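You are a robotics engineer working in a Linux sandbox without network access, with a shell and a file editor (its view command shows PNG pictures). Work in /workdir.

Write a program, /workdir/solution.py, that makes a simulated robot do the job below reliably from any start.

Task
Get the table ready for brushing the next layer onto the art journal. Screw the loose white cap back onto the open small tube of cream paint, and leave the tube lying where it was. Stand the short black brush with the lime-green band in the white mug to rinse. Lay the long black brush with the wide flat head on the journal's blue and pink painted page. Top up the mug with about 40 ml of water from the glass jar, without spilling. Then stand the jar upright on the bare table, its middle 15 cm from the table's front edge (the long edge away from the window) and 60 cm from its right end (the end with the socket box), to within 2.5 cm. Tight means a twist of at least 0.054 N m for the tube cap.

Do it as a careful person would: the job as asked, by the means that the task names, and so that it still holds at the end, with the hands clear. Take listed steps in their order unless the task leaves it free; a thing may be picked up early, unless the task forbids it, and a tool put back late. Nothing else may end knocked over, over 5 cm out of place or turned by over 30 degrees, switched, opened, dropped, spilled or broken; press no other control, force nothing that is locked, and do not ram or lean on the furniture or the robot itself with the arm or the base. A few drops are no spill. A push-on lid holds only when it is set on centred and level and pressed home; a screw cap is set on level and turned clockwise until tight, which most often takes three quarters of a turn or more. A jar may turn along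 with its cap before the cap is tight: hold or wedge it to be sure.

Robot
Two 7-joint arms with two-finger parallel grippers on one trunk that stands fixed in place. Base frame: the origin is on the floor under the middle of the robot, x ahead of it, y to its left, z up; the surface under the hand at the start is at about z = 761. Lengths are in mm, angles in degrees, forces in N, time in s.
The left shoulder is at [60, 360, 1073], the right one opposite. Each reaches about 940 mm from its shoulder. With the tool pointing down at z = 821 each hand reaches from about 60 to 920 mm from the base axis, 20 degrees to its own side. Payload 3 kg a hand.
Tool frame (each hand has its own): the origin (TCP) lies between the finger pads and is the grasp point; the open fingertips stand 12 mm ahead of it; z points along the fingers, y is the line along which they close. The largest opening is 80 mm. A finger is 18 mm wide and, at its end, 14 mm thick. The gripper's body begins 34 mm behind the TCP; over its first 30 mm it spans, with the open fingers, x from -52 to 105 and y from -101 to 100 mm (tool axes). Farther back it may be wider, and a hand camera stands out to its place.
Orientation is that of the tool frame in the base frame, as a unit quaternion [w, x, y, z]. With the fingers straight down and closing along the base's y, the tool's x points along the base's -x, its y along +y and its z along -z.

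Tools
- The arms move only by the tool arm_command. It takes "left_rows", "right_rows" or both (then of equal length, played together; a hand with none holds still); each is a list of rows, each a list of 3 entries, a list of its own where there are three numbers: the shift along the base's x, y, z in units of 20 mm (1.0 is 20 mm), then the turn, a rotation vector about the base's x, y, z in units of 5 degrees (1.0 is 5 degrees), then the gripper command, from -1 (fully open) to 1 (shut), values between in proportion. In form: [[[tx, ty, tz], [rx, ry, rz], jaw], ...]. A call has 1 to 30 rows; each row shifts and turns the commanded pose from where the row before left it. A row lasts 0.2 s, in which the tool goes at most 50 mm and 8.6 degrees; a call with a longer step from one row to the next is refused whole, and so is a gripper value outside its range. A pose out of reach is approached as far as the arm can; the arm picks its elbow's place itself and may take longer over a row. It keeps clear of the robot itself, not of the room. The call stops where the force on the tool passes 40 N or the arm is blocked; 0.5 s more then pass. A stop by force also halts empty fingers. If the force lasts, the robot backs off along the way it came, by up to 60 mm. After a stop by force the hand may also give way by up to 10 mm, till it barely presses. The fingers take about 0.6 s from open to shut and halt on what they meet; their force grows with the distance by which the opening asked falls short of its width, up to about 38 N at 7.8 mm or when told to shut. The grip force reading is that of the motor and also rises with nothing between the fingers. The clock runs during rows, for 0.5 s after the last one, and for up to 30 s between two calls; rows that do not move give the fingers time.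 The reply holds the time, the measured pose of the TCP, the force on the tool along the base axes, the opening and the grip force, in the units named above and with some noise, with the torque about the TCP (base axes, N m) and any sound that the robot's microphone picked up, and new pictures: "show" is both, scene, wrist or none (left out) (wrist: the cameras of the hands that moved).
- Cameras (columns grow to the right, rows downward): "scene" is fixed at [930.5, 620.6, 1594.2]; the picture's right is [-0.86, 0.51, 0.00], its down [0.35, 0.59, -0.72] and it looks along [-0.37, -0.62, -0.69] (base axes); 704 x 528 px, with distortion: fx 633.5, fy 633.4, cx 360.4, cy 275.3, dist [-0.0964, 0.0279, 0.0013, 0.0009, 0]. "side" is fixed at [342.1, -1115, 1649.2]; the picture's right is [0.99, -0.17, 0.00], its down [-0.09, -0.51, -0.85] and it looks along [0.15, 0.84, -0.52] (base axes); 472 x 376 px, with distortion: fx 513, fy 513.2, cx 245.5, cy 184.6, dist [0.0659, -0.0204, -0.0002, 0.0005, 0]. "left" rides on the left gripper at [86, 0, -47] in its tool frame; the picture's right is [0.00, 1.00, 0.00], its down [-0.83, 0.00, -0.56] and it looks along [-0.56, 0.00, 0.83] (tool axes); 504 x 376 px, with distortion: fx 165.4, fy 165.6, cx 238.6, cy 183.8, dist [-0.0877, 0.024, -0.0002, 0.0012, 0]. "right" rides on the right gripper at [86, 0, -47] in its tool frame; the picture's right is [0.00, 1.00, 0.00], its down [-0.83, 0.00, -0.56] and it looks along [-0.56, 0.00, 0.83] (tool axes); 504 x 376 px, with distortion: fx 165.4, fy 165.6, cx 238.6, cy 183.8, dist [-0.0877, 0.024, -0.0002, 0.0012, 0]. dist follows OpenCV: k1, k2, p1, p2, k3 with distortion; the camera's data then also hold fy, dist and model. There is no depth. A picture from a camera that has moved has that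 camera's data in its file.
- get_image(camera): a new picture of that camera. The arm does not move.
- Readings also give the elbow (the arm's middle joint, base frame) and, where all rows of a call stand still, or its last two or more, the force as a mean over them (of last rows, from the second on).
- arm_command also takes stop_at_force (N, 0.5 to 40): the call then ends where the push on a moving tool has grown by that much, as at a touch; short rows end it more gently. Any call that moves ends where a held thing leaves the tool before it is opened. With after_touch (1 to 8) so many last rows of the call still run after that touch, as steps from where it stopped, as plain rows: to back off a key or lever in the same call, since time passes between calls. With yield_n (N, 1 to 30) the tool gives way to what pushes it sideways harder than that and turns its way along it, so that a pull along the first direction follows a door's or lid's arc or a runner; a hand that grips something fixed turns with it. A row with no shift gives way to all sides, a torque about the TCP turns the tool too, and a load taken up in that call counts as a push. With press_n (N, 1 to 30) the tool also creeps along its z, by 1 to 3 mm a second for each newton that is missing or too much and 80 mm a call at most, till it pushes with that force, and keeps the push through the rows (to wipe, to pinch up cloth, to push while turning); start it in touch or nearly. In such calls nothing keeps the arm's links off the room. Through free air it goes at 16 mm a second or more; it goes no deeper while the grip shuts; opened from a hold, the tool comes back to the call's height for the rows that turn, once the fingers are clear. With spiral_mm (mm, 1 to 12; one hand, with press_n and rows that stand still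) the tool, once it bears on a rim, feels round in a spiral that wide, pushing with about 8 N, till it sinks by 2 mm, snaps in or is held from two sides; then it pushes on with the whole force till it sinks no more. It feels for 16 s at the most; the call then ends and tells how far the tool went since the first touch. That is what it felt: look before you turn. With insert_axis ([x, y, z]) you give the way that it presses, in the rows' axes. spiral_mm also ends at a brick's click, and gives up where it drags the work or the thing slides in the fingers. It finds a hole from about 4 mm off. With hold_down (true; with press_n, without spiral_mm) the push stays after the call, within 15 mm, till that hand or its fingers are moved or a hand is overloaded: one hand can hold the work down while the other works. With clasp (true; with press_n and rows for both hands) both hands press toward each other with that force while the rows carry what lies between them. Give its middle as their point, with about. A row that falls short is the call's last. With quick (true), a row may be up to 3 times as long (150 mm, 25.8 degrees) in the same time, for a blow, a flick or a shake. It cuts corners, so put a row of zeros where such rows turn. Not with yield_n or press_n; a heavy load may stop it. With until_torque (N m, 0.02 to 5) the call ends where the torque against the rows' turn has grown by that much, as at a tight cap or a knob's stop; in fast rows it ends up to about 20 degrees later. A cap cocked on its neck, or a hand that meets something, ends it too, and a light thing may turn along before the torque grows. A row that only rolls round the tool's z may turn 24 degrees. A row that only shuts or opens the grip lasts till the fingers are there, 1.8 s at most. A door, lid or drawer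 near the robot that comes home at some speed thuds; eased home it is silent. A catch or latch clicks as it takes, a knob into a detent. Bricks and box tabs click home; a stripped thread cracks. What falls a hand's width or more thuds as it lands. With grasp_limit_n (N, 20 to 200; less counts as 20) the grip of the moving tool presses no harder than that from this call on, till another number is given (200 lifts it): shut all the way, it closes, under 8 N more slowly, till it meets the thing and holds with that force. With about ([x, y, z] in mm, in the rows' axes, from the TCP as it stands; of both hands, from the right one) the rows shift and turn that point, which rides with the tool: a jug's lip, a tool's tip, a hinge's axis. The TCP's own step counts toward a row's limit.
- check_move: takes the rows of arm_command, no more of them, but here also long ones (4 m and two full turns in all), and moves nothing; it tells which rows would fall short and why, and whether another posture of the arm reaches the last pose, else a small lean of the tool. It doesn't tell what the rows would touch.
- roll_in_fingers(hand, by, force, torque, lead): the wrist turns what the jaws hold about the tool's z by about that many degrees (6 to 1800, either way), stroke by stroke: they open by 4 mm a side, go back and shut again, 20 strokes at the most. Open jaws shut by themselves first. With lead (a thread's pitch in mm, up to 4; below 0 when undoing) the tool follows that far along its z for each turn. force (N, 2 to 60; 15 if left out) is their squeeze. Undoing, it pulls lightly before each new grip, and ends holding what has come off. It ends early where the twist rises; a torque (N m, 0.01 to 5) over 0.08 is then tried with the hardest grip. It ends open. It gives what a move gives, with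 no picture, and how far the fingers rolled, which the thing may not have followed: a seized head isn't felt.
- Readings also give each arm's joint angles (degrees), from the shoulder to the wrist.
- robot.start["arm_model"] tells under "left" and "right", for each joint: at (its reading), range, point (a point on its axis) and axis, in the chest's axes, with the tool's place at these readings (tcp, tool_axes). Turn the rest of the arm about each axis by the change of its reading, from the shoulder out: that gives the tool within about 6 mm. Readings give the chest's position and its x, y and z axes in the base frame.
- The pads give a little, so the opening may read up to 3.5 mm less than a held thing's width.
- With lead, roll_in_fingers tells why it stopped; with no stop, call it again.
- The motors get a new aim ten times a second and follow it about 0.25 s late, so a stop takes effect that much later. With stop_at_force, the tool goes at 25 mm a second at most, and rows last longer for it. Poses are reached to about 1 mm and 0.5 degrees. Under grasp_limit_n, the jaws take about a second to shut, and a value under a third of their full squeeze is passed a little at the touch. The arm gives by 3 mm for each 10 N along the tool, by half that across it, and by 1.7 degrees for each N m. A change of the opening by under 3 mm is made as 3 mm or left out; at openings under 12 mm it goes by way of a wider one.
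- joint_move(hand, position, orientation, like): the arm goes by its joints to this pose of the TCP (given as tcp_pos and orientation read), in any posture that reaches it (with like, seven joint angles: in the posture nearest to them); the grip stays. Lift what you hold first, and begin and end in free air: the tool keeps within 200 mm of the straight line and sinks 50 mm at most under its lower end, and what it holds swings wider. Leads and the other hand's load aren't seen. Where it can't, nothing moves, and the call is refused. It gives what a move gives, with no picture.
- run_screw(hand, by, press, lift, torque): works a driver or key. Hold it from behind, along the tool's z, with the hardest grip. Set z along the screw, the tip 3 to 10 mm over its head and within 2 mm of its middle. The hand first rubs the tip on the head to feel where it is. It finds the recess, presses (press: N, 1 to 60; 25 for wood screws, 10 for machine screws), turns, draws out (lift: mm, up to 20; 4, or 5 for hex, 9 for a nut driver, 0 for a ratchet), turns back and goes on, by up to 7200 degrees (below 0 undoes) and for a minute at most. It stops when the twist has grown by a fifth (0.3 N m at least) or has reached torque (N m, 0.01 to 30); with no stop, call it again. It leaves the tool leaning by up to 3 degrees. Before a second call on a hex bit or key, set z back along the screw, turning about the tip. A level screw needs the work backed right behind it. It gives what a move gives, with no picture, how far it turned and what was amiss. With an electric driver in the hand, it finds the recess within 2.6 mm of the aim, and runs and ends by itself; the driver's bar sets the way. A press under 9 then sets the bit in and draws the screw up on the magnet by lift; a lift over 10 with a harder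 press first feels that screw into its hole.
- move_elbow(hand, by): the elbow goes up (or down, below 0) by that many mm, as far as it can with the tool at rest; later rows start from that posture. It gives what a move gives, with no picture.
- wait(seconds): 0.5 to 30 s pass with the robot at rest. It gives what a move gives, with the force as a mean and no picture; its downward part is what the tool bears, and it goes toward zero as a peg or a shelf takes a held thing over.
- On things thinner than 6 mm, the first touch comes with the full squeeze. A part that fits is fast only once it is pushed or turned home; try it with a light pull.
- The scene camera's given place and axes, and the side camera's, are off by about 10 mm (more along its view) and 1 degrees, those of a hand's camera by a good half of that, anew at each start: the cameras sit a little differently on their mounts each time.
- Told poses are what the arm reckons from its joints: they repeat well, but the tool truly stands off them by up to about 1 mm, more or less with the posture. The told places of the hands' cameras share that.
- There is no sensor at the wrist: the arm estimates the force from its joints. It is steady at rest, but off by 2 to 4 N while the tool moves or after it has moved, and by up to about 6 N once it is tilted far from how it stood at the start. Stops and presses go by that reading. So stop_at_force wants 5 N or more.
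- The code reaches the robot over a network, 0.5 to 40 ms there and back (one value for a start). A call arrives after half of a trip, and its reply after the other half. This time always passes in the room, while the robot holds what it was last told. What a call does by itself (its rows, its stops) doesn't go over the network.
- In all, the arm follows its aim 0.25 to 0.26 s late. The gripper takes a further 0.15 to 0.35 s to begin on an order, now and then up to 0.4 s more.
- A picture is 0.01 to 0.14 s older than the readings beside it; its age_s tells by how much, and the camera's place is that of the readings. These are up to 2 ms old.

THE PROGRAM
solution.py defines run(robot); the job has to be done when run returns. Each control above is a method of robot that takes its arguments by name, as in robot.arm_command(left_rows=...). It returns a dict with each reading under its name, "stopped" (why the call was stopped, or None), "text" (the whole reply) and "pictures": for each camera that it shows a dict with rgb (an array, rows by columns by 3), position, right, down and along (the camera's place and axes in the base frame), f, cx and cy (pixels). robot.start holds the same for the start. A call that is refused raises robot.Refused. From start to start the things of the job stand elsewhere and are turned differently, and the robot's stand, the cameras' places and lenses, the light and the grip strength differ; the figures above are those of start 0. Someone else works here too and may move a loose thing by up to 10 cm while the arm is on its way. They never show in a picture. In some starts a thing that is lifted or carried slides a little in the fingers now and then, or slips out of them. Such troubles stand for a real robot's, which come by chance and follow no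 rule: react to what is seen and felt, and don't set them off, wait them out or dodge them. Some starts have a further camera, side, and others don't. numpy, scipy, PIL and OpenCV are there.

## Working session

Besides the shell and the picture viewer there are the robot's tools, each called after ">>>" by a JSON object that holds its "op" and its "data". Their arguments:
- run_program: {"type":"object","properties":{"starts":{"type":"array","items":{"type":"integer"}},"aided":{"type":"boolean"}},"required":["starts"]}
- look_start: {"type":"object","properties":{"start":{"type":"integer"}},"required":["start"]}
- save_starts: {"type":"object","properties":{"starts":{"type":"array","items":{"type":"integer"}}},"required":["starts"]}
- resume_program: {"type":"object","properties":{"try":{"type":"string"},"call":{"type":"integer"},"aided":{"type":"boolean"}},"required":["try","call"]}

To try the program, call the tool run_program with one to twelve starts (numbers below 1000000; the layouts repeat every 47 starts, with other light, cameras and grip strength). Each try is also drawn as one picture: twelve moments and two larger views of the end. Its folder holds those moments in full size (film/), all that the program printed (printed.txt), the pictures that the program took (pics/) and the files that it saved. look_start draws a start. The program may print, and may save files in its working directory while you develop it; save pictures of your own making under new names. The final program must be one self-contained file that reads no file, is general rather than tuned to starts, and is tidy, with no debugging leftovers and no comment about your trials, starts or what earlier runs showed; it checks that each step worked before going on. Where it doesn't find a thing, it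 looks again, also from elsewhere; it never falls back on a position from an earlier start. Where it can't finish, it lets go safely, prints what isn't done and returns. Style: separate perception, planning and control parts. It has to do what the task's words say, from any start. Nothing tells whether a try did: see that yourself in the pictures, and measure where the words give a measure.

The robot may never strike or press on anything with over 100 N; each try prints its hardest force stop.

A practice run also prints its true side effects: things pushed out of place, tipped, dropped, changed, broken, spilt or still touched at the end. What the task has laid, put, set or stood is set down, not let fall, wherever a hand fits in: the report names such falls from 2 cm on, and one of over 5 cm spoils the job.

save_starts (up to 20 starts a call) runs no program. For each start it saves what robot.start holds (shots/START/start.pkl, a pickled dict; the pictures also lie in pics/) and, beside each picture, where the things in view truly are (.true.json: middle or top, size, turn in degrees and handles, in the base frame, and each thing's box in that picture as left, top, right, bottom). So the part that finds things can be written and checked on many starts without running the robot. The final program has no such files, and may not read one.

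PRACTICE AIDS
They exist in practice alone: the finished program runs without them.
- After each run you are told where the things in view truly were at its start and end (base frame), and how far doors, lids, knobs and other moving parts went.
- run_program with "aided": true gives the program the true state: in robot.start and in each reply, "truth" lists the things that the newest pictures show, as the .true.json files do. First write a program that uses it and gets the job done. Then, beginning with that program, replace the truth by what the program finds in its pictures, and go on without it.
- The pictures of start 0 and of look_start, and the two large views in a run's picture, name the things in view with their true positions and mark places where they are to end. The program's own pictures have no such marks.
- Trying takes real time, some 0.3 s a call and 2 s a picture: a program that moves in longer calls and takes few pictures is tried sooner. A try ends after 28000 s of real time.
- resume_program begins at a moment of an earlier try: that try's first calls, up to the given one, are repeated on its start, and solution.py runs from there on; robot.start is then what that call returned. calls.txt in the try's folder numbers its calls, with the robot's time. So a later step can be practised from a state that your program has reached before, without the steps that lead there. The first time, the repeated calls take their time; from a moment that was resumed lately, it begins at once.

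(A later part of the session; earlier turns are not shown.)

```bash
cd /workdir && cat src/p4_control.py
```

```text
# ======================================================================================
# Control
# ======================================================================================

SURVEY_HEIGHT = 245.0
SURVEY = {"left": [(410, 250, 0, -20, 0), (560, 110, -45, -12, 0), (650, 350, -20, -12, 0), (740, 110, 35, -10, 0),
                   (800, 200, 20, 25, 180)],
          "right": [(400, -190, 0, -22, 0), (400, -450, -80, -10, 0), (640, -330, -20, -12, 0), (570, -70, 45, -12, 0),
                    (760, -90, 70, -5, 0), (800, -260, 0, 25, 180)]}
SECOND_SURVEY = {"left": [(380, 420, -30, -15, 0), (400, 60, -20, -25, 0), (620, 230, 40, -20, 0), (760, 300, -40, 0, 0),
                          (790, 50, -15, 20, 180)],
                 "right": [(380, -330, 30, -15, 0), (520, -520, -20, -20, 0), (560, -200, -30, -20, 0), (740, -420, 40, 0, 0),
                           (800, -130, 15, 20, 180)]}
ATTEMPTS, TRIES = 16, 5
GENTLE_GRIP, FULL_GRIP = 20, 200
POUR_TOLERANCE, LEAST_POUR = 5.0, 11.0


class Mishap(Exception):
    """Something went otherwise than planned; the step may be tried again."""


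class Refusal(Mishap):
    """The robot did not accept a call, and nothing has moved."""


@dataclass
class Load:
    """What a hand holds: its width, where it sits in the hand, how it looked there and whether it has slid far."""
    name: str
    width: float
    held: np.ndarray = None
    first_view: View = None
    slid: bool = False


class Hand:
    """One arm with its gripper and camera."""

    def __init__(self, robot, readings, side):
        self.robot, self.readings, self.side = robot, readings, side
        chest = pose(readings["chest position"], np.transpose(readings["chest axes"]))
        self.arm = Arm(readings["arm_model"][side], chest, side)
        self.jaw = -1.0
        self.load = None
        self.parked = False

    def reading(self, name):
        return np.asarray(self.readings[f"{self.side}_{name}"], float)

    @property
    def pose(self):
        return pose(self.reading("tcp_pos"), Rotation.from_quat(np.roll(self.reading("orientation"), -1)).as_matrix())

    @property
    def posture(self):
        return np.radians(self.reading("joint angles"))

    @property
    def width(self):
        return float(self.reading("grip_width"))

    def call(self, control, **arguments):
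        try:
            reply = getattr(self.robot, control)(**arguments)
        except self.robot.Refused as refusal:
            raise Refusal(f"{control} was refused: {refusal}") from refusal
        self.readings.update(reply)
        if "left the tool" in (reply.get("stopped") or ""):
            self.readings.update(self.robot.wait(seconds=1.5))
            self.check_load()
            raise Mishap(reply["stopped"])
        self.check_load()
        return reply

    def check_load(self):
        """Notices a load that has left the fingers, or that they have caught again where it is narrower."""
        load = self.load
        if load and self.width < 0.6 * load.width - 1:
            self.load = None
            raise Mishap(f"the {load.name} slipped out of the fingers")
        if load and self.width < load.width - 6:
            self.load = replace(load, width=self.width, slid=True)
            raise Mishap(f"the {load.name} slid in the fingers")

    def command(self, rows, **options):
        return self.call("arm_command", **{f"{self.side}_rows": rows}, **options)["stopped"]

    def stay(self, count, **options):
        return self.command([[[0, 0, 0], [0, 0, 0], self.jaw]] * count, **options)

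    def rows_through(self, poses):
        poses = np.array([self.pose, *poses])
        return [[(shift / 20).tolist(), (spin / 5).tolist(), self.jaw] for shift, spin in zip(*difference(poses[:-1], poses[1:]))]

    def can_play(self, poses):
        return "every row is in reach" in self.call("check_move", **{f"{self.side}_rows": self.rows_through(poses)})["text"]

    def play(self, poses, **options):
        """Goes through the poses, one in each row; gives the reason if it was stopped."""
        self.parked, rows = False, self.rows_through(poses)
        for first in range(0, len(rows), 30):
            stopped = self.command(rows[first:first + 30], **options)
            if stopped:
                return stopped
        return None

    def glide(self, *goals, shift=45.0, spin=8.0):
        """Goes along straight lines through the goals, by at most this shift and spin in a row."""
        stopped = self.play(eased_steps([self.pose, *goals], shift, spin))
        miss, twist = map(np.linalg.norm, difference(self.pose, goals[-1]))
        if stopped or miss > 12 or twist > 5:
            raise Mishap(stopped or f"the {self.side} hand fell short of its goal")

    def feel(self, goal, slow, force=6.0):
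        """Goes to the goal, slowly for the last part, and stops at a touch. Gives the distance that was left."""
        shift = difference(self.pose, goal)[0]
        stages = [(shifted(goal, -unit(shift) * slow), 5.0)] if np.linalg.norm(shift) > slow + 3 else []
        for stage, step in stages + [(goal, 1.5)]:
            if self.play(eased_steps([self.pose, stage], step, 2.0), stop_at_force=force):
                break
        return float(difference(self.pose, goal)[0] @ unit(shift))

    def move_joints(self, goal, posture):
        self.parked = False
        stopped = self.call("joint_move", hand=self.side, position=goal[:3, 3].tolist(), like=np.degrees(posture).tolist(),
                            orientation=np.roll(Rotation.from_matrix(goal[:3, :3]).as_quat(), 1).tolist())["stopped"]
        if stopped:
            raise Mishap(stopped)

    def swing(self, goal, posture=None):
        """Goes by the joints to a pose at travel height; where there is no direct way, by a detour."""
        posture = self.arm.postures(goal[None])[0][0] if posture is None else posture
        try:
            self.move_joints(goal, posture)
        except Refusal:
            stops = detour(self.posture, posture)
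            for stop, its_posture in zip(self.arm.forward(stops)[0], stops):
                self.move_joints(stop, its_posture)
            self.move_joints(goal, posture)

    def open(self, width):
        self.load, self.jaw = None, float(np.clip(1 - width / 40, -1, 1))
        self.stay(3)

    def shut(self, limit=GENTLE_GRIP):
        self.jaw = 1.0
        if self.stay(3, grasp_limit_n=limit):
            self.stay(3)

    def let_go(self):
        """Lowers what is held till it rests on something, and opens."""
        self.feel(shifted(self.pose, UP * (TABLE + FINGER_TIP - self.pose[2, 3])), slow=10)
        self.open(80)

    def rise(self):
        """Goes up clear of all things, straight or else away from the shoulder, then to travel height."""
        for slant in (0.0, 0.4):
            here = self.pose
            if here[2, 3] < TABLE + TRAVEL_HEIGHT - 20:
                outward = heading(yaw_of(here[:3, 3] - self.arm.shoulder))
                clear = shifted(here, (UP + slant * outward) * max(0.0, TABLE + 220 - here[2, 3]))
                self.play(eased_steps([here, clear, overhead(self.arm, clear, TABLE + TRAVEL_HEIGHT)], 45.0, 8.0))
            if self.pose[2, 3] > TABLE + TRAVEL_HEIGHT - 60:
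                return
        raise Mishap(f"the {self.side} hand could not rise")

    def park(self):
        if not self.parked:
            self.rise()
            self.swing(parking_pose(self.arm))
            self.parked = True

    def picture(self, pause):
        self.call("wait", seconds=pause)
        return self.robot.get_image(camera=self.side)["pictures"][self.side]


class Job:
    """The steps of the task. Each checks its result, and can be begun anew after a mishap."""

    def __init__(self, robot):
        readings = dict(robot.start)
        self.hands = {side: Hand(robot, readings, side) for side in SIDES}
        self.arms = {side: hand.arm for side, hand in self.hands.items()}
        self.scene = Scene()
        self.sight = Sight(self.scene)
        self.tube_home = None
        self.first_volume = None
        self.swivel_allowed = 2.15
        self.rakes_left = 3

    def persist(self, step):
        """Tries a step until it is done; after a mishap all is put down and the table is surveyed again."""
        for attempt in range(ATTEMPTS):
            try:
                if attempt or not self.scene.things:
                    self.put_all_down()
                    self.survey()
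                step()
                return True
            except (Mishap, ValueError) as mishap:
                print(f"trouble: {mishap}")
        return False

    def finish(self):
        """Leaves both hands empty and clear of the table."""
        for remaining in range(TRIES, -1, -1):
            try:
                if remaining > 1:
                    self.put_all_down()
                for hand in self.hands.values():
                    if hand.load:
                        hand.let_go()
                    hand.park()
                return
            except (Mishap, ValueError) as mishap:
                print(f"trouble: {mishap}")

    def put_all_down(self):
        ways = {"cap": self.put_cap_down, "tipped cap": Hand.let_go, "tube": self.put_tube_home, "jar": self.put_jar_at_goal,
                "short brush": self.lay_brush_aside, "long brush": self.lay_brush_aside}
        for hand in (self.hands["right"], self.hands["left"]):
            if hand.load:
                ways[hand.load.name](hand)

    # ---- looking and getting there

    def look(self, hand, pause=0.5):
        picture = hand.picture(pause)
        view = self.sight.view(hand.side, picture, hand.pose, hand.width)
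        if hand.load and hand.load.name in BRUSH_LENGTH:
            view.blank(carried(hand.pose, brush_hull(hand.load.name, hand.load.held)))
        return view

    def survey(self):
        views = []
        for tour in (SURVEY, SECOND_SURVEY):
            for side, stops in tour.items():
                views += self.look_around(self.hands[side], stops)
            missing = self.sight.take_in(views)
            if not missing:
                return
        raise Mishap("not found: " + ", ".join(missing))

    def look_around(self, hand, stops):
        self.make_way_for(hand)
        views = []
        for x, y, yaw, pitch, roll in stops:
            goal = pose([x, y, TABLE + SURVEY_HEIGHT], tool_axes(yaw, pitch, roll))
            if not views or roll:
                hand.rise()
                hand.swing(overhead(hand.arm, goal, TABLE + TRAVEL_HEIGHT))
            if not views:
                hand.open(80)
            hand.glide(goal)
            views.append(self.look(hand))
        return views

    def make_way_for(self, hand):
        for other in self.hands.values():
            if other is not hand and not other.load:
                other.park()

    def enter(self, route, name):
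        """Brings the route's hand to the first pose of the route, in the planned posture."""
        if route is None:
            raise Mishap(f"there is no safe way for the {name}")
        hand = self.hands[route.side]
        self.make_way_for(hand)
        hand.rise()
        hand.swing(route.poses["entry"], route.postures["entry"])
        return hand

    def close_in(self, name, plan):
        """Comes down to just over a thing, looking on the way; plans anew if something has been moved.

        Gives the hand, the route and the shift and turn by which the thing was found off its planned place.
        """
        for _ in range(TRIES):
            planned, route = dict(self.scene.things), plan()
            hand, views = self.enter(route, name), []
            if not hand.load:
                hand.open(route.opening)
            for stage in [stage for stage in ("entry", "above", "near") if stage in route.poses]:
                if views:
                    hand.glide(route.poses[stage])
                views.append(self.look(hand))
                if not self.sight.follow(name, views) and stage != "entry":
                    raise Mishap(f"the {name} is no longer where it was")
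                if any(spot.differs(planned[other]) for other, spot in self.scene.things.items()):
                    break
            else:
                return hand, route, displacement(name, planned[name], self.scene.things[name])
        raise Mishap(f"the {name} could not be approached")

    def fetch(self, name, plan, least, most):
        """Takes a round thing or the tube, checks its width and lifts it; gives the hand and its route."""
        hand, route, correction = self.close_in(name, plan)
        near, final, lifted = (correction @ route.poses[stage] for stage in ("near", "final", "lifted"))
        hand.glide(near, between(near, final, 0.2), shift=15.0)
        if hand.feel(final, slow=6) > 3:
            hand.glide(near, shift=15.0)
            raise Mishap(f"the fingers met something on the way to the {name}")
        hand.shut()
        width = hand.width
        if not least < width < most:
            hand.open(route.opening)
            hand.glide(near, shift=15.0)
            raise Mishap(f"the fingers closed to {width:.0f} mm on the {name}")
        if name == "jar":
            hand.shut(FULL_GRIP)
        spot, hand.load = self.scene.things.pop(name), Load(name, width, route.notes.get("held"))
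        if name == "tube" and self.tube_home is None:
            self.tube_home = spot
        hand.glide(lifted, shift=10.0)
        return hand, route

    def confirm(self, name, hand, expected, reach, views):
        """Checks that a thing that has been let go is seen where it should be."""
        self.scene.things[name] = expected
        if not self.sight.follow(name, views) or self.scene.things[name].distance(expected) > reach:
            raise Mishap(f"the {name} is not where it was put")

    # ---- the cap

    def cap_tube(self):
        scene, turner, holder = self.scene, self.hands["right"], self.hands["left"]
        if scene.capped:
            if scene.things["tube"].differs(self.tube_home, 12, 10):
                self.shift_tube_home()
            return
        if "tipped cap" in scene.things:
            self.lay_cap_flat()
        if scene.cap_upturned:
            self.turn_cap_over(turner, holder)
        if "cap" not in scene.things or scene.cap_upturned:
            raise Mishap("the cap does not lie with its hole down")
        if self.tube_home is not None and plan_tube_grip(holder.arm, scene) is None:
            self.shift_tube_home()
        _, route = self.fetch("cap", lambda: plan_cap_grip(turner.arm, scene), 30, 38)
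        turner.glide(route.poses["waiting"], shift=25.0)
        _, route = self.fetch("tube", lambda: plan_tube_grip(holder.arm, scene), 30, 46)
        turner.check_load()
        holder.glide(*(route.poses[stage] for stage in ("turned", "tipped", "shown")), shift=20.0, spin=5.0)
        self.set_cap_on_neck(turner, holder)
        self.screw_on(turner, holder)
< truncated lines 348-386 >
...       holder.check_load()
        neck = find_neck(views, guess)
        if neck is None:
            raise Mishap("the tube's neck cannot be made out")
        touching = pose(neck + UP * (CAP_GRIP_HEIGHT - 1.5), CAPPING_AXES)
        turner.glide(shifted(touching, UP * 16), shifted(touching, UP * 7), shift=12.0)
        turner.feel(shifted(touching, -UP * 12), slow=19)
        turner.stay(5, press_n=6)

    def screw_on(self, turner, holder):
        cap, turner.load = turner.load, None
        reply = turner.call("roll_in_fingers", hand=turner.side, by=720, force=20, torque=CAP_TORQUE, lead=CAP_LEAD)
        if "torque" not in (reply["stopped"] or "") or reply["fingers rolled"] < 250:
            turner.call("roll_in_fingers", hand=turner.side, by=-720, force=20, lead=-CAP_LEAD)
            turner.shut()
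            turner.load = cap
            turner.glide(shifted(turner.pose, UP * 30), shift=5.0)
            raise Mishap("the cap did not run down its thread")
        self.scene.capped = True
        turner.open(70)
        turner.glide(shifted(turner.pose, UP * 40))
        holder.check_load()

    def put_cap_down(self, hand):
        route = plan_cap_return(hand.arm, self.scene, hand.pose, hand.posture)
        if route is None:
            hand.rise()
            hand.swing(overhead(hand.arm, waiting_pose(self.scene), TABLE + TRAVEL_HEIGHT))
            raise Mishap("there is no safe way to put the cap down")
        if hand.side == "left":
            self.make_way_for(hand)
        hand.glide(*(route.poses[stage] for stage in ("clear", "over", "near")), shift=25.0, spin=5.0)
        hand.feel(route.poses["final"], slow=10)
        hand.open(route.opening)
        hand.glide(route.poses["near"])

    def shift_tube_home(self):
        self.put_tube_home(self.fetch("tube", lambda: plan_tube_shift(self.arms, self.scene, self.tube_home), 30, 46)[0])

    def put_tube_home(self, hand):
        self.make_way_for(hand)
        route = plan_tube_return(hand.arm, self.scene, hand.pose, hand.posture, hand.load.held, self.tube_home)
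        if route is None:
            route = plan_tube_laying(hand.arm, self.scene, hand.load.held, self.tube_home)
            self.enter(route, "tube")
        hand.glide(*(route.poses[stage] for stage in ("tipped", "turned", "above", "near") if stage in route.poses),
                   shift=20.0, spin=5.0)
        hand.feel(shifted(route.poses["final"], -UP * 2), slow=16)
        hand.open(66)
        hand.glide(route.poses["near"], shift=20.0)
        hand.glide(shifted(route.poses["near"], UP * 60))
        self.confirm("tube", hand, self.tube_home, 12, [self.look(hand)])

    # ---- the brushes

    def fetch_brush(self, name, plan):
        """Takes a lying brush. A slanting pinch may only turn it towards the fingers; then it is pinched again."""
        route = plan()
        if (route is None or abs(route.notes["skew"]) > 30) and self.rakes_left and plan_raking(self.arms, self.scene, name):
            self.rake_in(name)
        for _ in range(TRIES):
            hand, route, _ = self.close_in(name, plan)
            if self.pinch_brush(hand, name, route.notes):
                return hand
            hand.open(route.opening)
            hand.glide(route.poses["near"], route.poses["above"], shift=20.0)
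            if not route.notes["skew"]:
                break
            self.sight.follow(name, [self.look(hand)])
        raise Mishap(f"the fingers did not get hold of the {name}")

    def pinch_brush(self, hand, name, pinch):
        """Pinches and lifts a brush. Until the brush has come up, the pinch is noted as a miss.

        The corners of the pads hold a thin end only if they get right down; other places are tried first if they do not.
        """
        (grip,), (held,), (to_journal,) = brush_grip(self.scene, name, pinch["shape"][None])
        self.scene.missed_pinches.append((grip[:3, 3], pinch["skew"]))
        if self.reach_beside_brush(hand, grip, to_journal) > 0.5 and pinch["by corners"] and not pinch["misses"]:
            return False
        height = hand.pose[2, 3]
        hand.shut()
        if not 2.5 < hand.width < 20 or hand.pose[2, 3] - height > 1.5:
            return False
        hand.load = Load(name, hand.width, held, self.look(hand))
        del self.scene.things[name]
        hand.glide(shifted(hand.pose, UP * 40), shift=12.0)
        self.scene.missed_pinches.pop()
        return True

    def rake_in(self, name):
        """Draws a brush nearer that cannot be pinched squarely where it lies."""
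        self.rakes_left -= 1
        hand, route, correction = self.close_in(name, lambda: plan_raking(self.arms, self.scene, name))
        final, drawn, lifted = (correction @ route.poses[stage] for stage in ("final", "drawn", "lifted"))
        hand.glide(shifted(final, UP * 20), shift=12.0)
        gap = hand.feel(shifted(final, -UP * 4), slow=20, force=5.0) - 4
        if gap > 3:
            raise Mishap(f"the fingers met something behind the {name}")
        hand.glide(shifted(final, UP * (gap + 1)), shifted(drawn, UP * (gap + 1)), shift=5.0)
        hand.glide(lifted, shift=20.0)
        if not self.sight.follow(name, [self.look(hand)]):
            raise Mishap(f"the {name} is not seen where it was drawn to")

    @staticmethod
    def reach_beside_brush(hand, grip, to_journal):
        """Lowers the fingertips till they touch, feeling for the gap beside a close journal; gives how early they touch."""
        for remaining in range(TRIES if to_journal.any() else 0, -1, -1):
            hand.glide(shifted(grip, UP * 22), shifted(grip, UP * 16), shift=12.0)
            gap = hand.feel(shifted(grip, -UP * 4), slow=20, force=5.0) - 4
            if gap < 3 or not remaining:
                return gap
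            grip = shifted(grip, to_journal * (-1.3 if gap > 7 else 0.9))
            hand.glide(shifted(hand.pose, UP * 10))

    def lay_brush(self, hand, route, correction):
        name = hand.load.name
        near, final = correction @ route.poses["near"], correction @ route.poses["final"]
        hand.glide(near)
        hand.feel(final, slow=14)
        hand.open(route.opening)
        hand.glide(near, shift=20.0)
        hand.glide(shifted(near, UP * 80))
        laid = correction @ frame_of(laid_spot(route))
        self.confirm(name, hand, Spot(*laid[:2, 3], yaw_of(laid[:3, 0])), 30, [self.look(hand)])

    def lay_brush_aside(self, hand, route=None):
        route = route or plan_laying_aside(hand.arm, self.scene, hand.load.name, hand.load.held)
        self.enter(route, hand.load.name).glide(route.poses["above"])
        self.lay_brush(hand, route, np.eye(4))

    def stand_short_brush(self):
        scene = self.scene
        if scene.standing_brush is not None:
            return
        sides = rate_leaning_sides(self.arms, scene)
        direct = plan_short_brush_grip(self.arms, scene, sides)
        if direct is None or direct.notes["misses"]:
            hand = self.fetch_brush("short brush", lambda: plan_any_brush_grip(self.arms, scene, "short brush"))
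            self.lay_brush_aside(hand, plan_regrip(self.arms, hand.side, scene, hand.load.held, sides))
        hand = self.fetch_brush("short brush", lambda: plan_short_brush_grip(self.arms, scene, sides))
        _, route, correction = self.close_in("mug", lambda: plan_standing(hand.arm, scene, hand.load.held, sides))
        near, final, clear, away, aside = (correction @ route.poses[stage] for stage in ("near", "final", "clear", "away", "aside"))
        hand.glide(near)
        if band_has_shifted(hand.load.first_view, self.look(hand)):
            raise Mishap("the short brush has swung in the fingers")
        if hand.feel(final, slow=8) > 8:
            hand.glide(near, shift=15.0)
            raise Mishap("the short brush did not go down into the mug")
        hand.open(route.opening)
        hand.glide(clear, shift=8.0)
        views = [self.look(hand)]
        hand.glide(away, aside)
        scene.standing_brush = find_standing_brush(views + [self.look(hand)], scene.things["mug"], 0.48)
        if scene.standing_brush is None:
            raise Mishap("the short brush is not seen in the mug")

    def lay_long_brush(self):
        scene = self.scene
        hand = self.fetch_brush("long brush", lambda: plan_long_brush_grip(self.arms, scene))
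        _, route, correction = self.close_in("page", lambda: plan_laying_on_page(hand.arm, scene, hand.load.held))
        self.lay_brush(hand, route, correction)
        route = plan_head_touch(self.arms, scene)
        if route:
            hand = self.enter(route, "long brush")
            hand.open(0)
            hand.glide(route.poses["above"], route.poses["near"])
            hand.feel(route.poses["final"], slow=20, force=5.0)
            hand.glide(route.poses["above"], shift=20.0)
            self.confirm("long brush", hand, scene.things["long brush"], 25, [self.look(hand)])

    # ---- the water

    def pour_and_set_jar(self):
        """Pours and stands the jar in its place, then looks how much has run out; pours again if it was too little."""
        scene, lag, volume = self.scene, 0.0, self.water_in_jar()
        self.first_volume = self.first_volume or volume
        for _ in range(TRIES):
            owed = POUR_ML - (self.first_volume - volume)
            if owed < POUR_TOLERANCE:
                if scene.things["jar"].distance(scene.jar_goal) > 12:
                    self.move_jar_to_goal()
                return
            tilts = pouring_tilts(volume, max(owed, LEAST_POUR))
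            self.pour(tilts + lag)
            before, volume = volume, self.water_in_jar()
            lag += 0.6 * tilt_shortfall(before, tilts, before - volume)
        raise Mishap("too little water has run out")

    def water_in_jar(self):
        """How much the standing jar holds, from pictures taken straight down into it."""
        hand, route, correction = self.close_in("jar", lambda: plan_look_into_jar(self.arms, self.scene))
        levels = []
        for step in (10, 5, 0):
            hand.glide(shifted(correction @ route.poses["final"], UP * step))
            view = self.look(hand, 1.0)
            levels.append(water_level(view, fitted([view], "jar", self.scene.things["jar"], None)[0]))
        hand.glide(route.poses["above"])
        if levels.count(None) > 1:
            raise Mishap("the water in the jar cannot be made out")
        return jar_volume(0.0, np.median([level for level in levels if level]))

    def move_jar_to_goal(self):
        self.put_jar_at_goal(self.fetch("jar", lambda: plan_jar_fetching(self.arms, self.scene), 55, 68)[0])

    def pour(self, tilts):
        scene = self.scene
        if plan_pouring(self.arms, scene) is None:
            self.move_jar_to_goal()
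        hand, route = self.fetch("jar", lambda: plan_pouring(self.arms, scene), 64, 76)
        mug = scene.things["mug"]
        self.check_jar_and_mug(hand, mug)
        beside = displacement("mug", mug, scene.things["mug"]) @ route.poses["beside"]
        hand.glide(beside, shift=18.0, spin=4.0)
        try:
            self.tip_jar(hand, route, mug, tilts)
        finally:
            if hand.load:
                hand.glide(beside, shift=18.0, spin=4.0)
        self.put_jar_at_goal(hand)

    def check_jar(self, hand):
        """Looks where the jar sits between the pads; gives the view."""
        view = self.look(hand)
        hand.load.held = find_held_jar(view, hand.load.held)
        if hand.load.held[2, 3] > JAR_GRIP_HEIGHT + 8:
            raise Mishap("the jar has slid between the pads")
        return view

    def check_jar_and_mug(self, hand, planned_mug):
        view = self.check_jar(hand)
        if not self.sight.follow("mug", [view]) or self.scene.things["mug"].distance(planned_mug) > 20:
            raise Mishap("the mug has been moved")

    def tip_jar(self, hand, route, planned_mug, tilts):
        """Tips the jar to just short of its brim, checks the mug, the grip and the reach once more, and pours briskly."""
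        def holding(tilts, **where):
            return tipped_jar(self.scene, route.notes["direction"], np.array(tilts), hand.load.held, route.notes["aside"], **where)

        seat = np.linalg.inv(hand.load.held)
        hand.glide(holding(LEANING_TILT, **LEANING), shift=12.0, spin=3.0)
        self.check_jar_and_mug(hand, planned_mug)
        try:
            hand.glide(*holding(np.linspace(LEANING_TILT, tilts[0], 3)[1:]), shift=10.0, spin=2.5)
            self.check_jar(hand)
            if abs((np.linalg.inv(hand.load.held) - seat)[2, 3] + 0.35) > self.swivel_allowed:
                self.swivel_allowed += 0.3
                raise Mishap("the jar has swivelled between the pads")
            if not hand.can_play(holding(tilts[1:])) or hand.play(holding(tilts[1:])):
                raise Mishap("the arm could not make the pour")
        finally:
            if hand.load:
                hand.glide(*holding(np.linspace(tilts[0], LEANING_TILT, 3)[:2]), holding(LEANING_TILT, **LEANING), shift=12.0, spin=4.0)

    def put_jar_at_goal(self, hand):
        """Carries the jar to its place; if it has slid or there is no safe way, stands it down where it is."""
        scene = self.scene
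        route = not hand.load.slid and plan_jar_setting(hand.arm, scene, hand.pose, hand.posture, hand.load.held, scene.jar_goal)
        if not route:
            scene.things["jar"] = Spot(*hand.pose[:2, 3])
            self.stand_jar(hand, shifted(hand.pose, UP * (TABLE + JAR_GRIP_HEIGHT - hand.pose[2, 3])))
            raise Mishap("the jar had to be stood down on the way")
        hand.glide(*(route.poses[stage] for stage in ("level", "midway", "above")), shift=20.0, spin=4.0)
        final = route.poses["final"] @ np.linalg.inv(hand.load.held) @ find_held_jar(self.look(hand), hand.load.held)
        hand.glide(shifted(final, UP * 20), shift=12.0, spin=4.0)
        self.stand_jar(hand, final)
        views = [self.look(hand)]
        hand.glide(route.poses["away"])
        self.confirm("jar", hand, scene.jar_goal, 12, views + [self.look(hand)])

    @staticmethod
    def stand_jar(hand, final):
        """Lowers the jar till it touches, making sure of an early touch with more force, and lets it go."""
        if hand.feel(shifted(final, -UP * 8), slow=18, force=5.0) > 14:
            hand.feel(shifted(final, -UP * 8), slow=18, force=8.0)
        hand.open(80)
        hand.glide(backed_off(hand.pose), shift=12.0)


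def run(robot):
    job = Job(robot)
    steps = {"screw the cap onto the tube": job.cap_tube,
             "stand the short brush in the mug": job.stand_short_brush,
             "lay the long brush on the page": job.lay_long_brush,
             "top up the mug and stand the jar in its place": job.pour_and_set_jar}
    undone = list(itertools.dropwhile(lambda task: job.persist(steps[task]), steps))
    job.finish()
    print("not done: " + "; ".join(undone) if undone else "all done")
```

```bash
cd /workdir && sed -n 340,395p src/p4_control.py; echo ------; cat dev/hooks.py
```

```text
            self.shift_tube_home()
        _, route = self.fetch("cap", lambda: plan_cap_grip(turner.arm, scene), 30, 38)
        turner.glide(route.poses["waiting"], shift=25.0)
        _, route = self.fetch("tube", lambda: plan_tube_grip(holder.arm, scene), 30, 46)
        turner.check_load()
        holder.glide(*(route.poses[stage] for stage in ("turned", "tipped", "shown")), shift=20.0, spin=5.0)
        self.set_cap_on_neck(turner, holder)
        self.screw_on(turner, holder)
        self.put_tube_home(holder)

    def lay_cap_flat(self):
        hand, route = self.fetch("tipped cap", lambda: plan_cap_laying(self.arms, self.scene), 30, 38)
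        hand.glide(route.poses["tipped"], spin=4.0)
        hand.feel(shifted(route.poses["laid"], -UP * 3), slow=15)
        hand.open(70)
        hand.glide(route.poses["away"], shift=15.0)
        self.survey()

    def turn_cap_over(self, giver, taker):
        """Passes an upturned cap from one hand to the other, which puts it down with its hole below."""
        _, offer = self.fetch("cap", lambda: plan_cap_offering(self.arms, self.scene), 30, 38)
        giver.glide(offer.poses["raised"], offer.poses["offered"], shift=25.0, spin=5.0)
        route = plan_cap_taking(taker.arm, self.scene, giver.pose)
        self.enter(route, "cap").open(route.opening)
        taker.glide(route.poses["above"], route.poses["near"], shift=25.0)
        if taker.feel(route.poses["final"], slow=12) < 3:
            taker.shut()
        giver.check_load()
        if not 30 < taker.width < 38:
            taker.open(route.opening)
            taker.glide(route.poses["near"], shift=15.0)
            raise Mishap("the cap could not be passed to the other hand")
        taker.load = Load("cap", taker.width)
        giver.open(offer.opening)
        giver.glide(offer.poses["withdrawn"], shift=15.0)
        self.put_cap_down(taker)
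        self.survey()

    def set_cap_on_neck(self, turner, holder):
        """Looks at the neck from three sides and lowers the cap onto it."""
        guess = carried(holder.pose, NECK_IN_HAND[None])[0]
        stops, views = neck_viewpoints(guess), []
        turner.glide(shifted(turner.pose, UP * (stops[0, 2, 3] + 25 - turner.pose[2, 3])), shifted(stops[0], UP * 25), shift=30.0)
        for stop in stops:
            turner.glide(stop)
            views.append(self.look(turner))
        holder.check_load()
        neck = find_neck(views, guess)
        if neck is None:
            raise Mishap("the tube's neck cannot be made out")
        touching = pose(neck + UP * (CAP_GRIP_HEIGHT - 1.5), CAPPING_AXES)
        turner.glide(shifted(touching, UP * 16), shifted(touching, UP * 7), shift=12.0)
        turner.feel(shifted(touching, -UP * 12), slow=19)
        turner.stay(5, press_n=6)

    def screw_on(self, turner, holder):
------


# ---- development hooks
import pickle,sys,time,traceback
TRUTH={}; SHOTS=[]; JOB=[]; NCALL=[0]; LOG=[]
WATCH=('small cream paint tube','lime-banded brush','wide flat brush','rinsing mug','water jar','art journal','cap')
class Spy:
    def __init__(s,robot):
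        s.r=robot; s.start=robot.start; s.Refused=robot.Refused; s.note(robot.start)
    def note(s,r):
        for t in r.get('truth') or []:
            n=t['name']
            if n=='tube cap': n='cap' if 33<max(t['size'])<40 and min(t['size'])>17 and sorted(t['size'])[1]>33 else 'othercap'
            o=TRUTH.get(n)
            if o and n in WATCH and JOB and np.linalg.norm(np.subtract(o['centre'],t['centre']))>12:
                d=[np.round(h.pose[:3,3]-o['centre']) for h in JOB[0].hands.values()]
                if all(np.linalg.norm(x)>30 or h.jaw<1 for x,h in zip(d,JOB[0].hands.values())) and all(h.jaw<1 for h in JOB[0].hands.values()): print('  MOVED',n,o['centre'],o['yaw'],'->',t['centre'],t['yaw'],'call',NCALL[0],'hands',*d)
            TRUTH[n]=t
    def __getattr__(s,n):
        f=getattr(s.r,n)
        def g(**k):
            NCALL[0]+=1; r=f(**k); s.note(r)
            LOG.append((NCALL[0],n,k,{a:b for a,b in r.items() if a not in('pictures',)}))
            for l in r['text'].split('\n'):
                if any(w in l for w in('sound','hear','thud','click','crack')): print('  SOUND',NCALL[0],l[:150])
            if r.get('stopped') and 'stop_at_force' not in k: print('  STOP',NCALL[0],n,r['stopped'])
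            if n=='get_image':
                fr=sys._getframe(); names=[]
                while fr: names.append(fr.f_code.co_name); fr=fr.f_back
                names=[x for x in names if x not in('g','_w','picture','look','<listcomp>','<lambda>')]
                h=JOB[0].hands.get(k['camera'])
                SHOTS.append(dict(call=NCALL[0],side=k['camera'],pic=r['pictures'][k['camera']],truth=r.get('truth'),where=names[:names.index('run')][::-1] if 'run' in names else names,
                    poses={a:b.pose for a,b in JOB[0].hands.items()},pose=h.pose if h else None,width=h.width if h else None,t=JOB[0].hands['left'].readings['t'],things=dict((a,(b.x,b.y,b.yaw)) for a,b in JOB[0].scene.things.items())))
            return r
        return g
_init=Job.__init__
def _i(self,robot): _init(self,robot); JOB.append(self)
Job.__init__=_i
_run=run
def run(robot):
    t0=time.process_time()
    try: _run(Spy(robot))
    except Exception: traceback.print_exc(limit=-3,file=sys.stdout)
    finally:
        pickle.dump(SHOTS,open('looks.pkl','wb')); pickle.dump(LOG,open('log.pkl','wb')); print('cpu',round(time.process_time()-t0))
import builtins
def print(*a,**k):
    with open('dbg.txt','a') as f: builtins.print(NCALL[0],*a,file=f)
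    if not (a and 'dbg' in str(a[0])) or 'owed' in str(a[0]) or any(isinstance(x,str) and x in('moved','lost') for x in a): builtins.print(*a,**k)

def _wrap(owner,name,tell):
    f=owner[name] if isinstance(owner,dict) else getattr(owner,name)
    def g(*a,**k):
        r=f(*a,**k)
        t=tell(r,*a,**k)
        if t is not None: print('  dbg',sys._getframe(1).f_code.co_name,name,*t)
        return r
    if isinstance(owner,dict): owner[name]=g
    else: setattr(owner,name,g)
_r=lambda x:None if x is None else np.round(np.array(x,float),1)
_G=globals()
_wrap(_G,'best_fit',lambda r,v,n,*a:(n,_r([r[0].x,r[0].y,r[0].yaw]),round(r[1],2)))
_wrap(_G,'find_neck',lambda r,v,g:(None if r is None else _r(r-g),))
_wrap(_G,'water_level',lambda r,*a:(_r(r),))
_wrap(_G,'find_held_jar',lambda r,v,h:(_r((r-h)[:3,3]),))
_wrap(_G,'brush_grip',lambda r,s,n,sh:(n,sh[0],_r(r[2][0])) if len(sh)==1 else None)
_wrap(Hand,'feel',lambda r,h,*a,**k:(h.side,_r(r)))
_wrap(Hand,'shut',lambda r,h,*a,**k:(h.side,h.width,h.reading('grip_force')))
_wrap(Hand,'call',lambda r,h,c,**k:(r['fingers rolled'],) if c=='roll_in_fingers' else None)
_wrap(Sight,'relocate',lambda r,s,n,*a:(n,r,s.scene.things[n]) if r in('moved','lost') else None)
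_wj=Job.water_in_jar
def _w(self):
    v=_wj(self); print('  dbg owed',round(40-((self.first_volume or v)-v),1),round(v,1)); return v
Job.water_in_jar=_w
```

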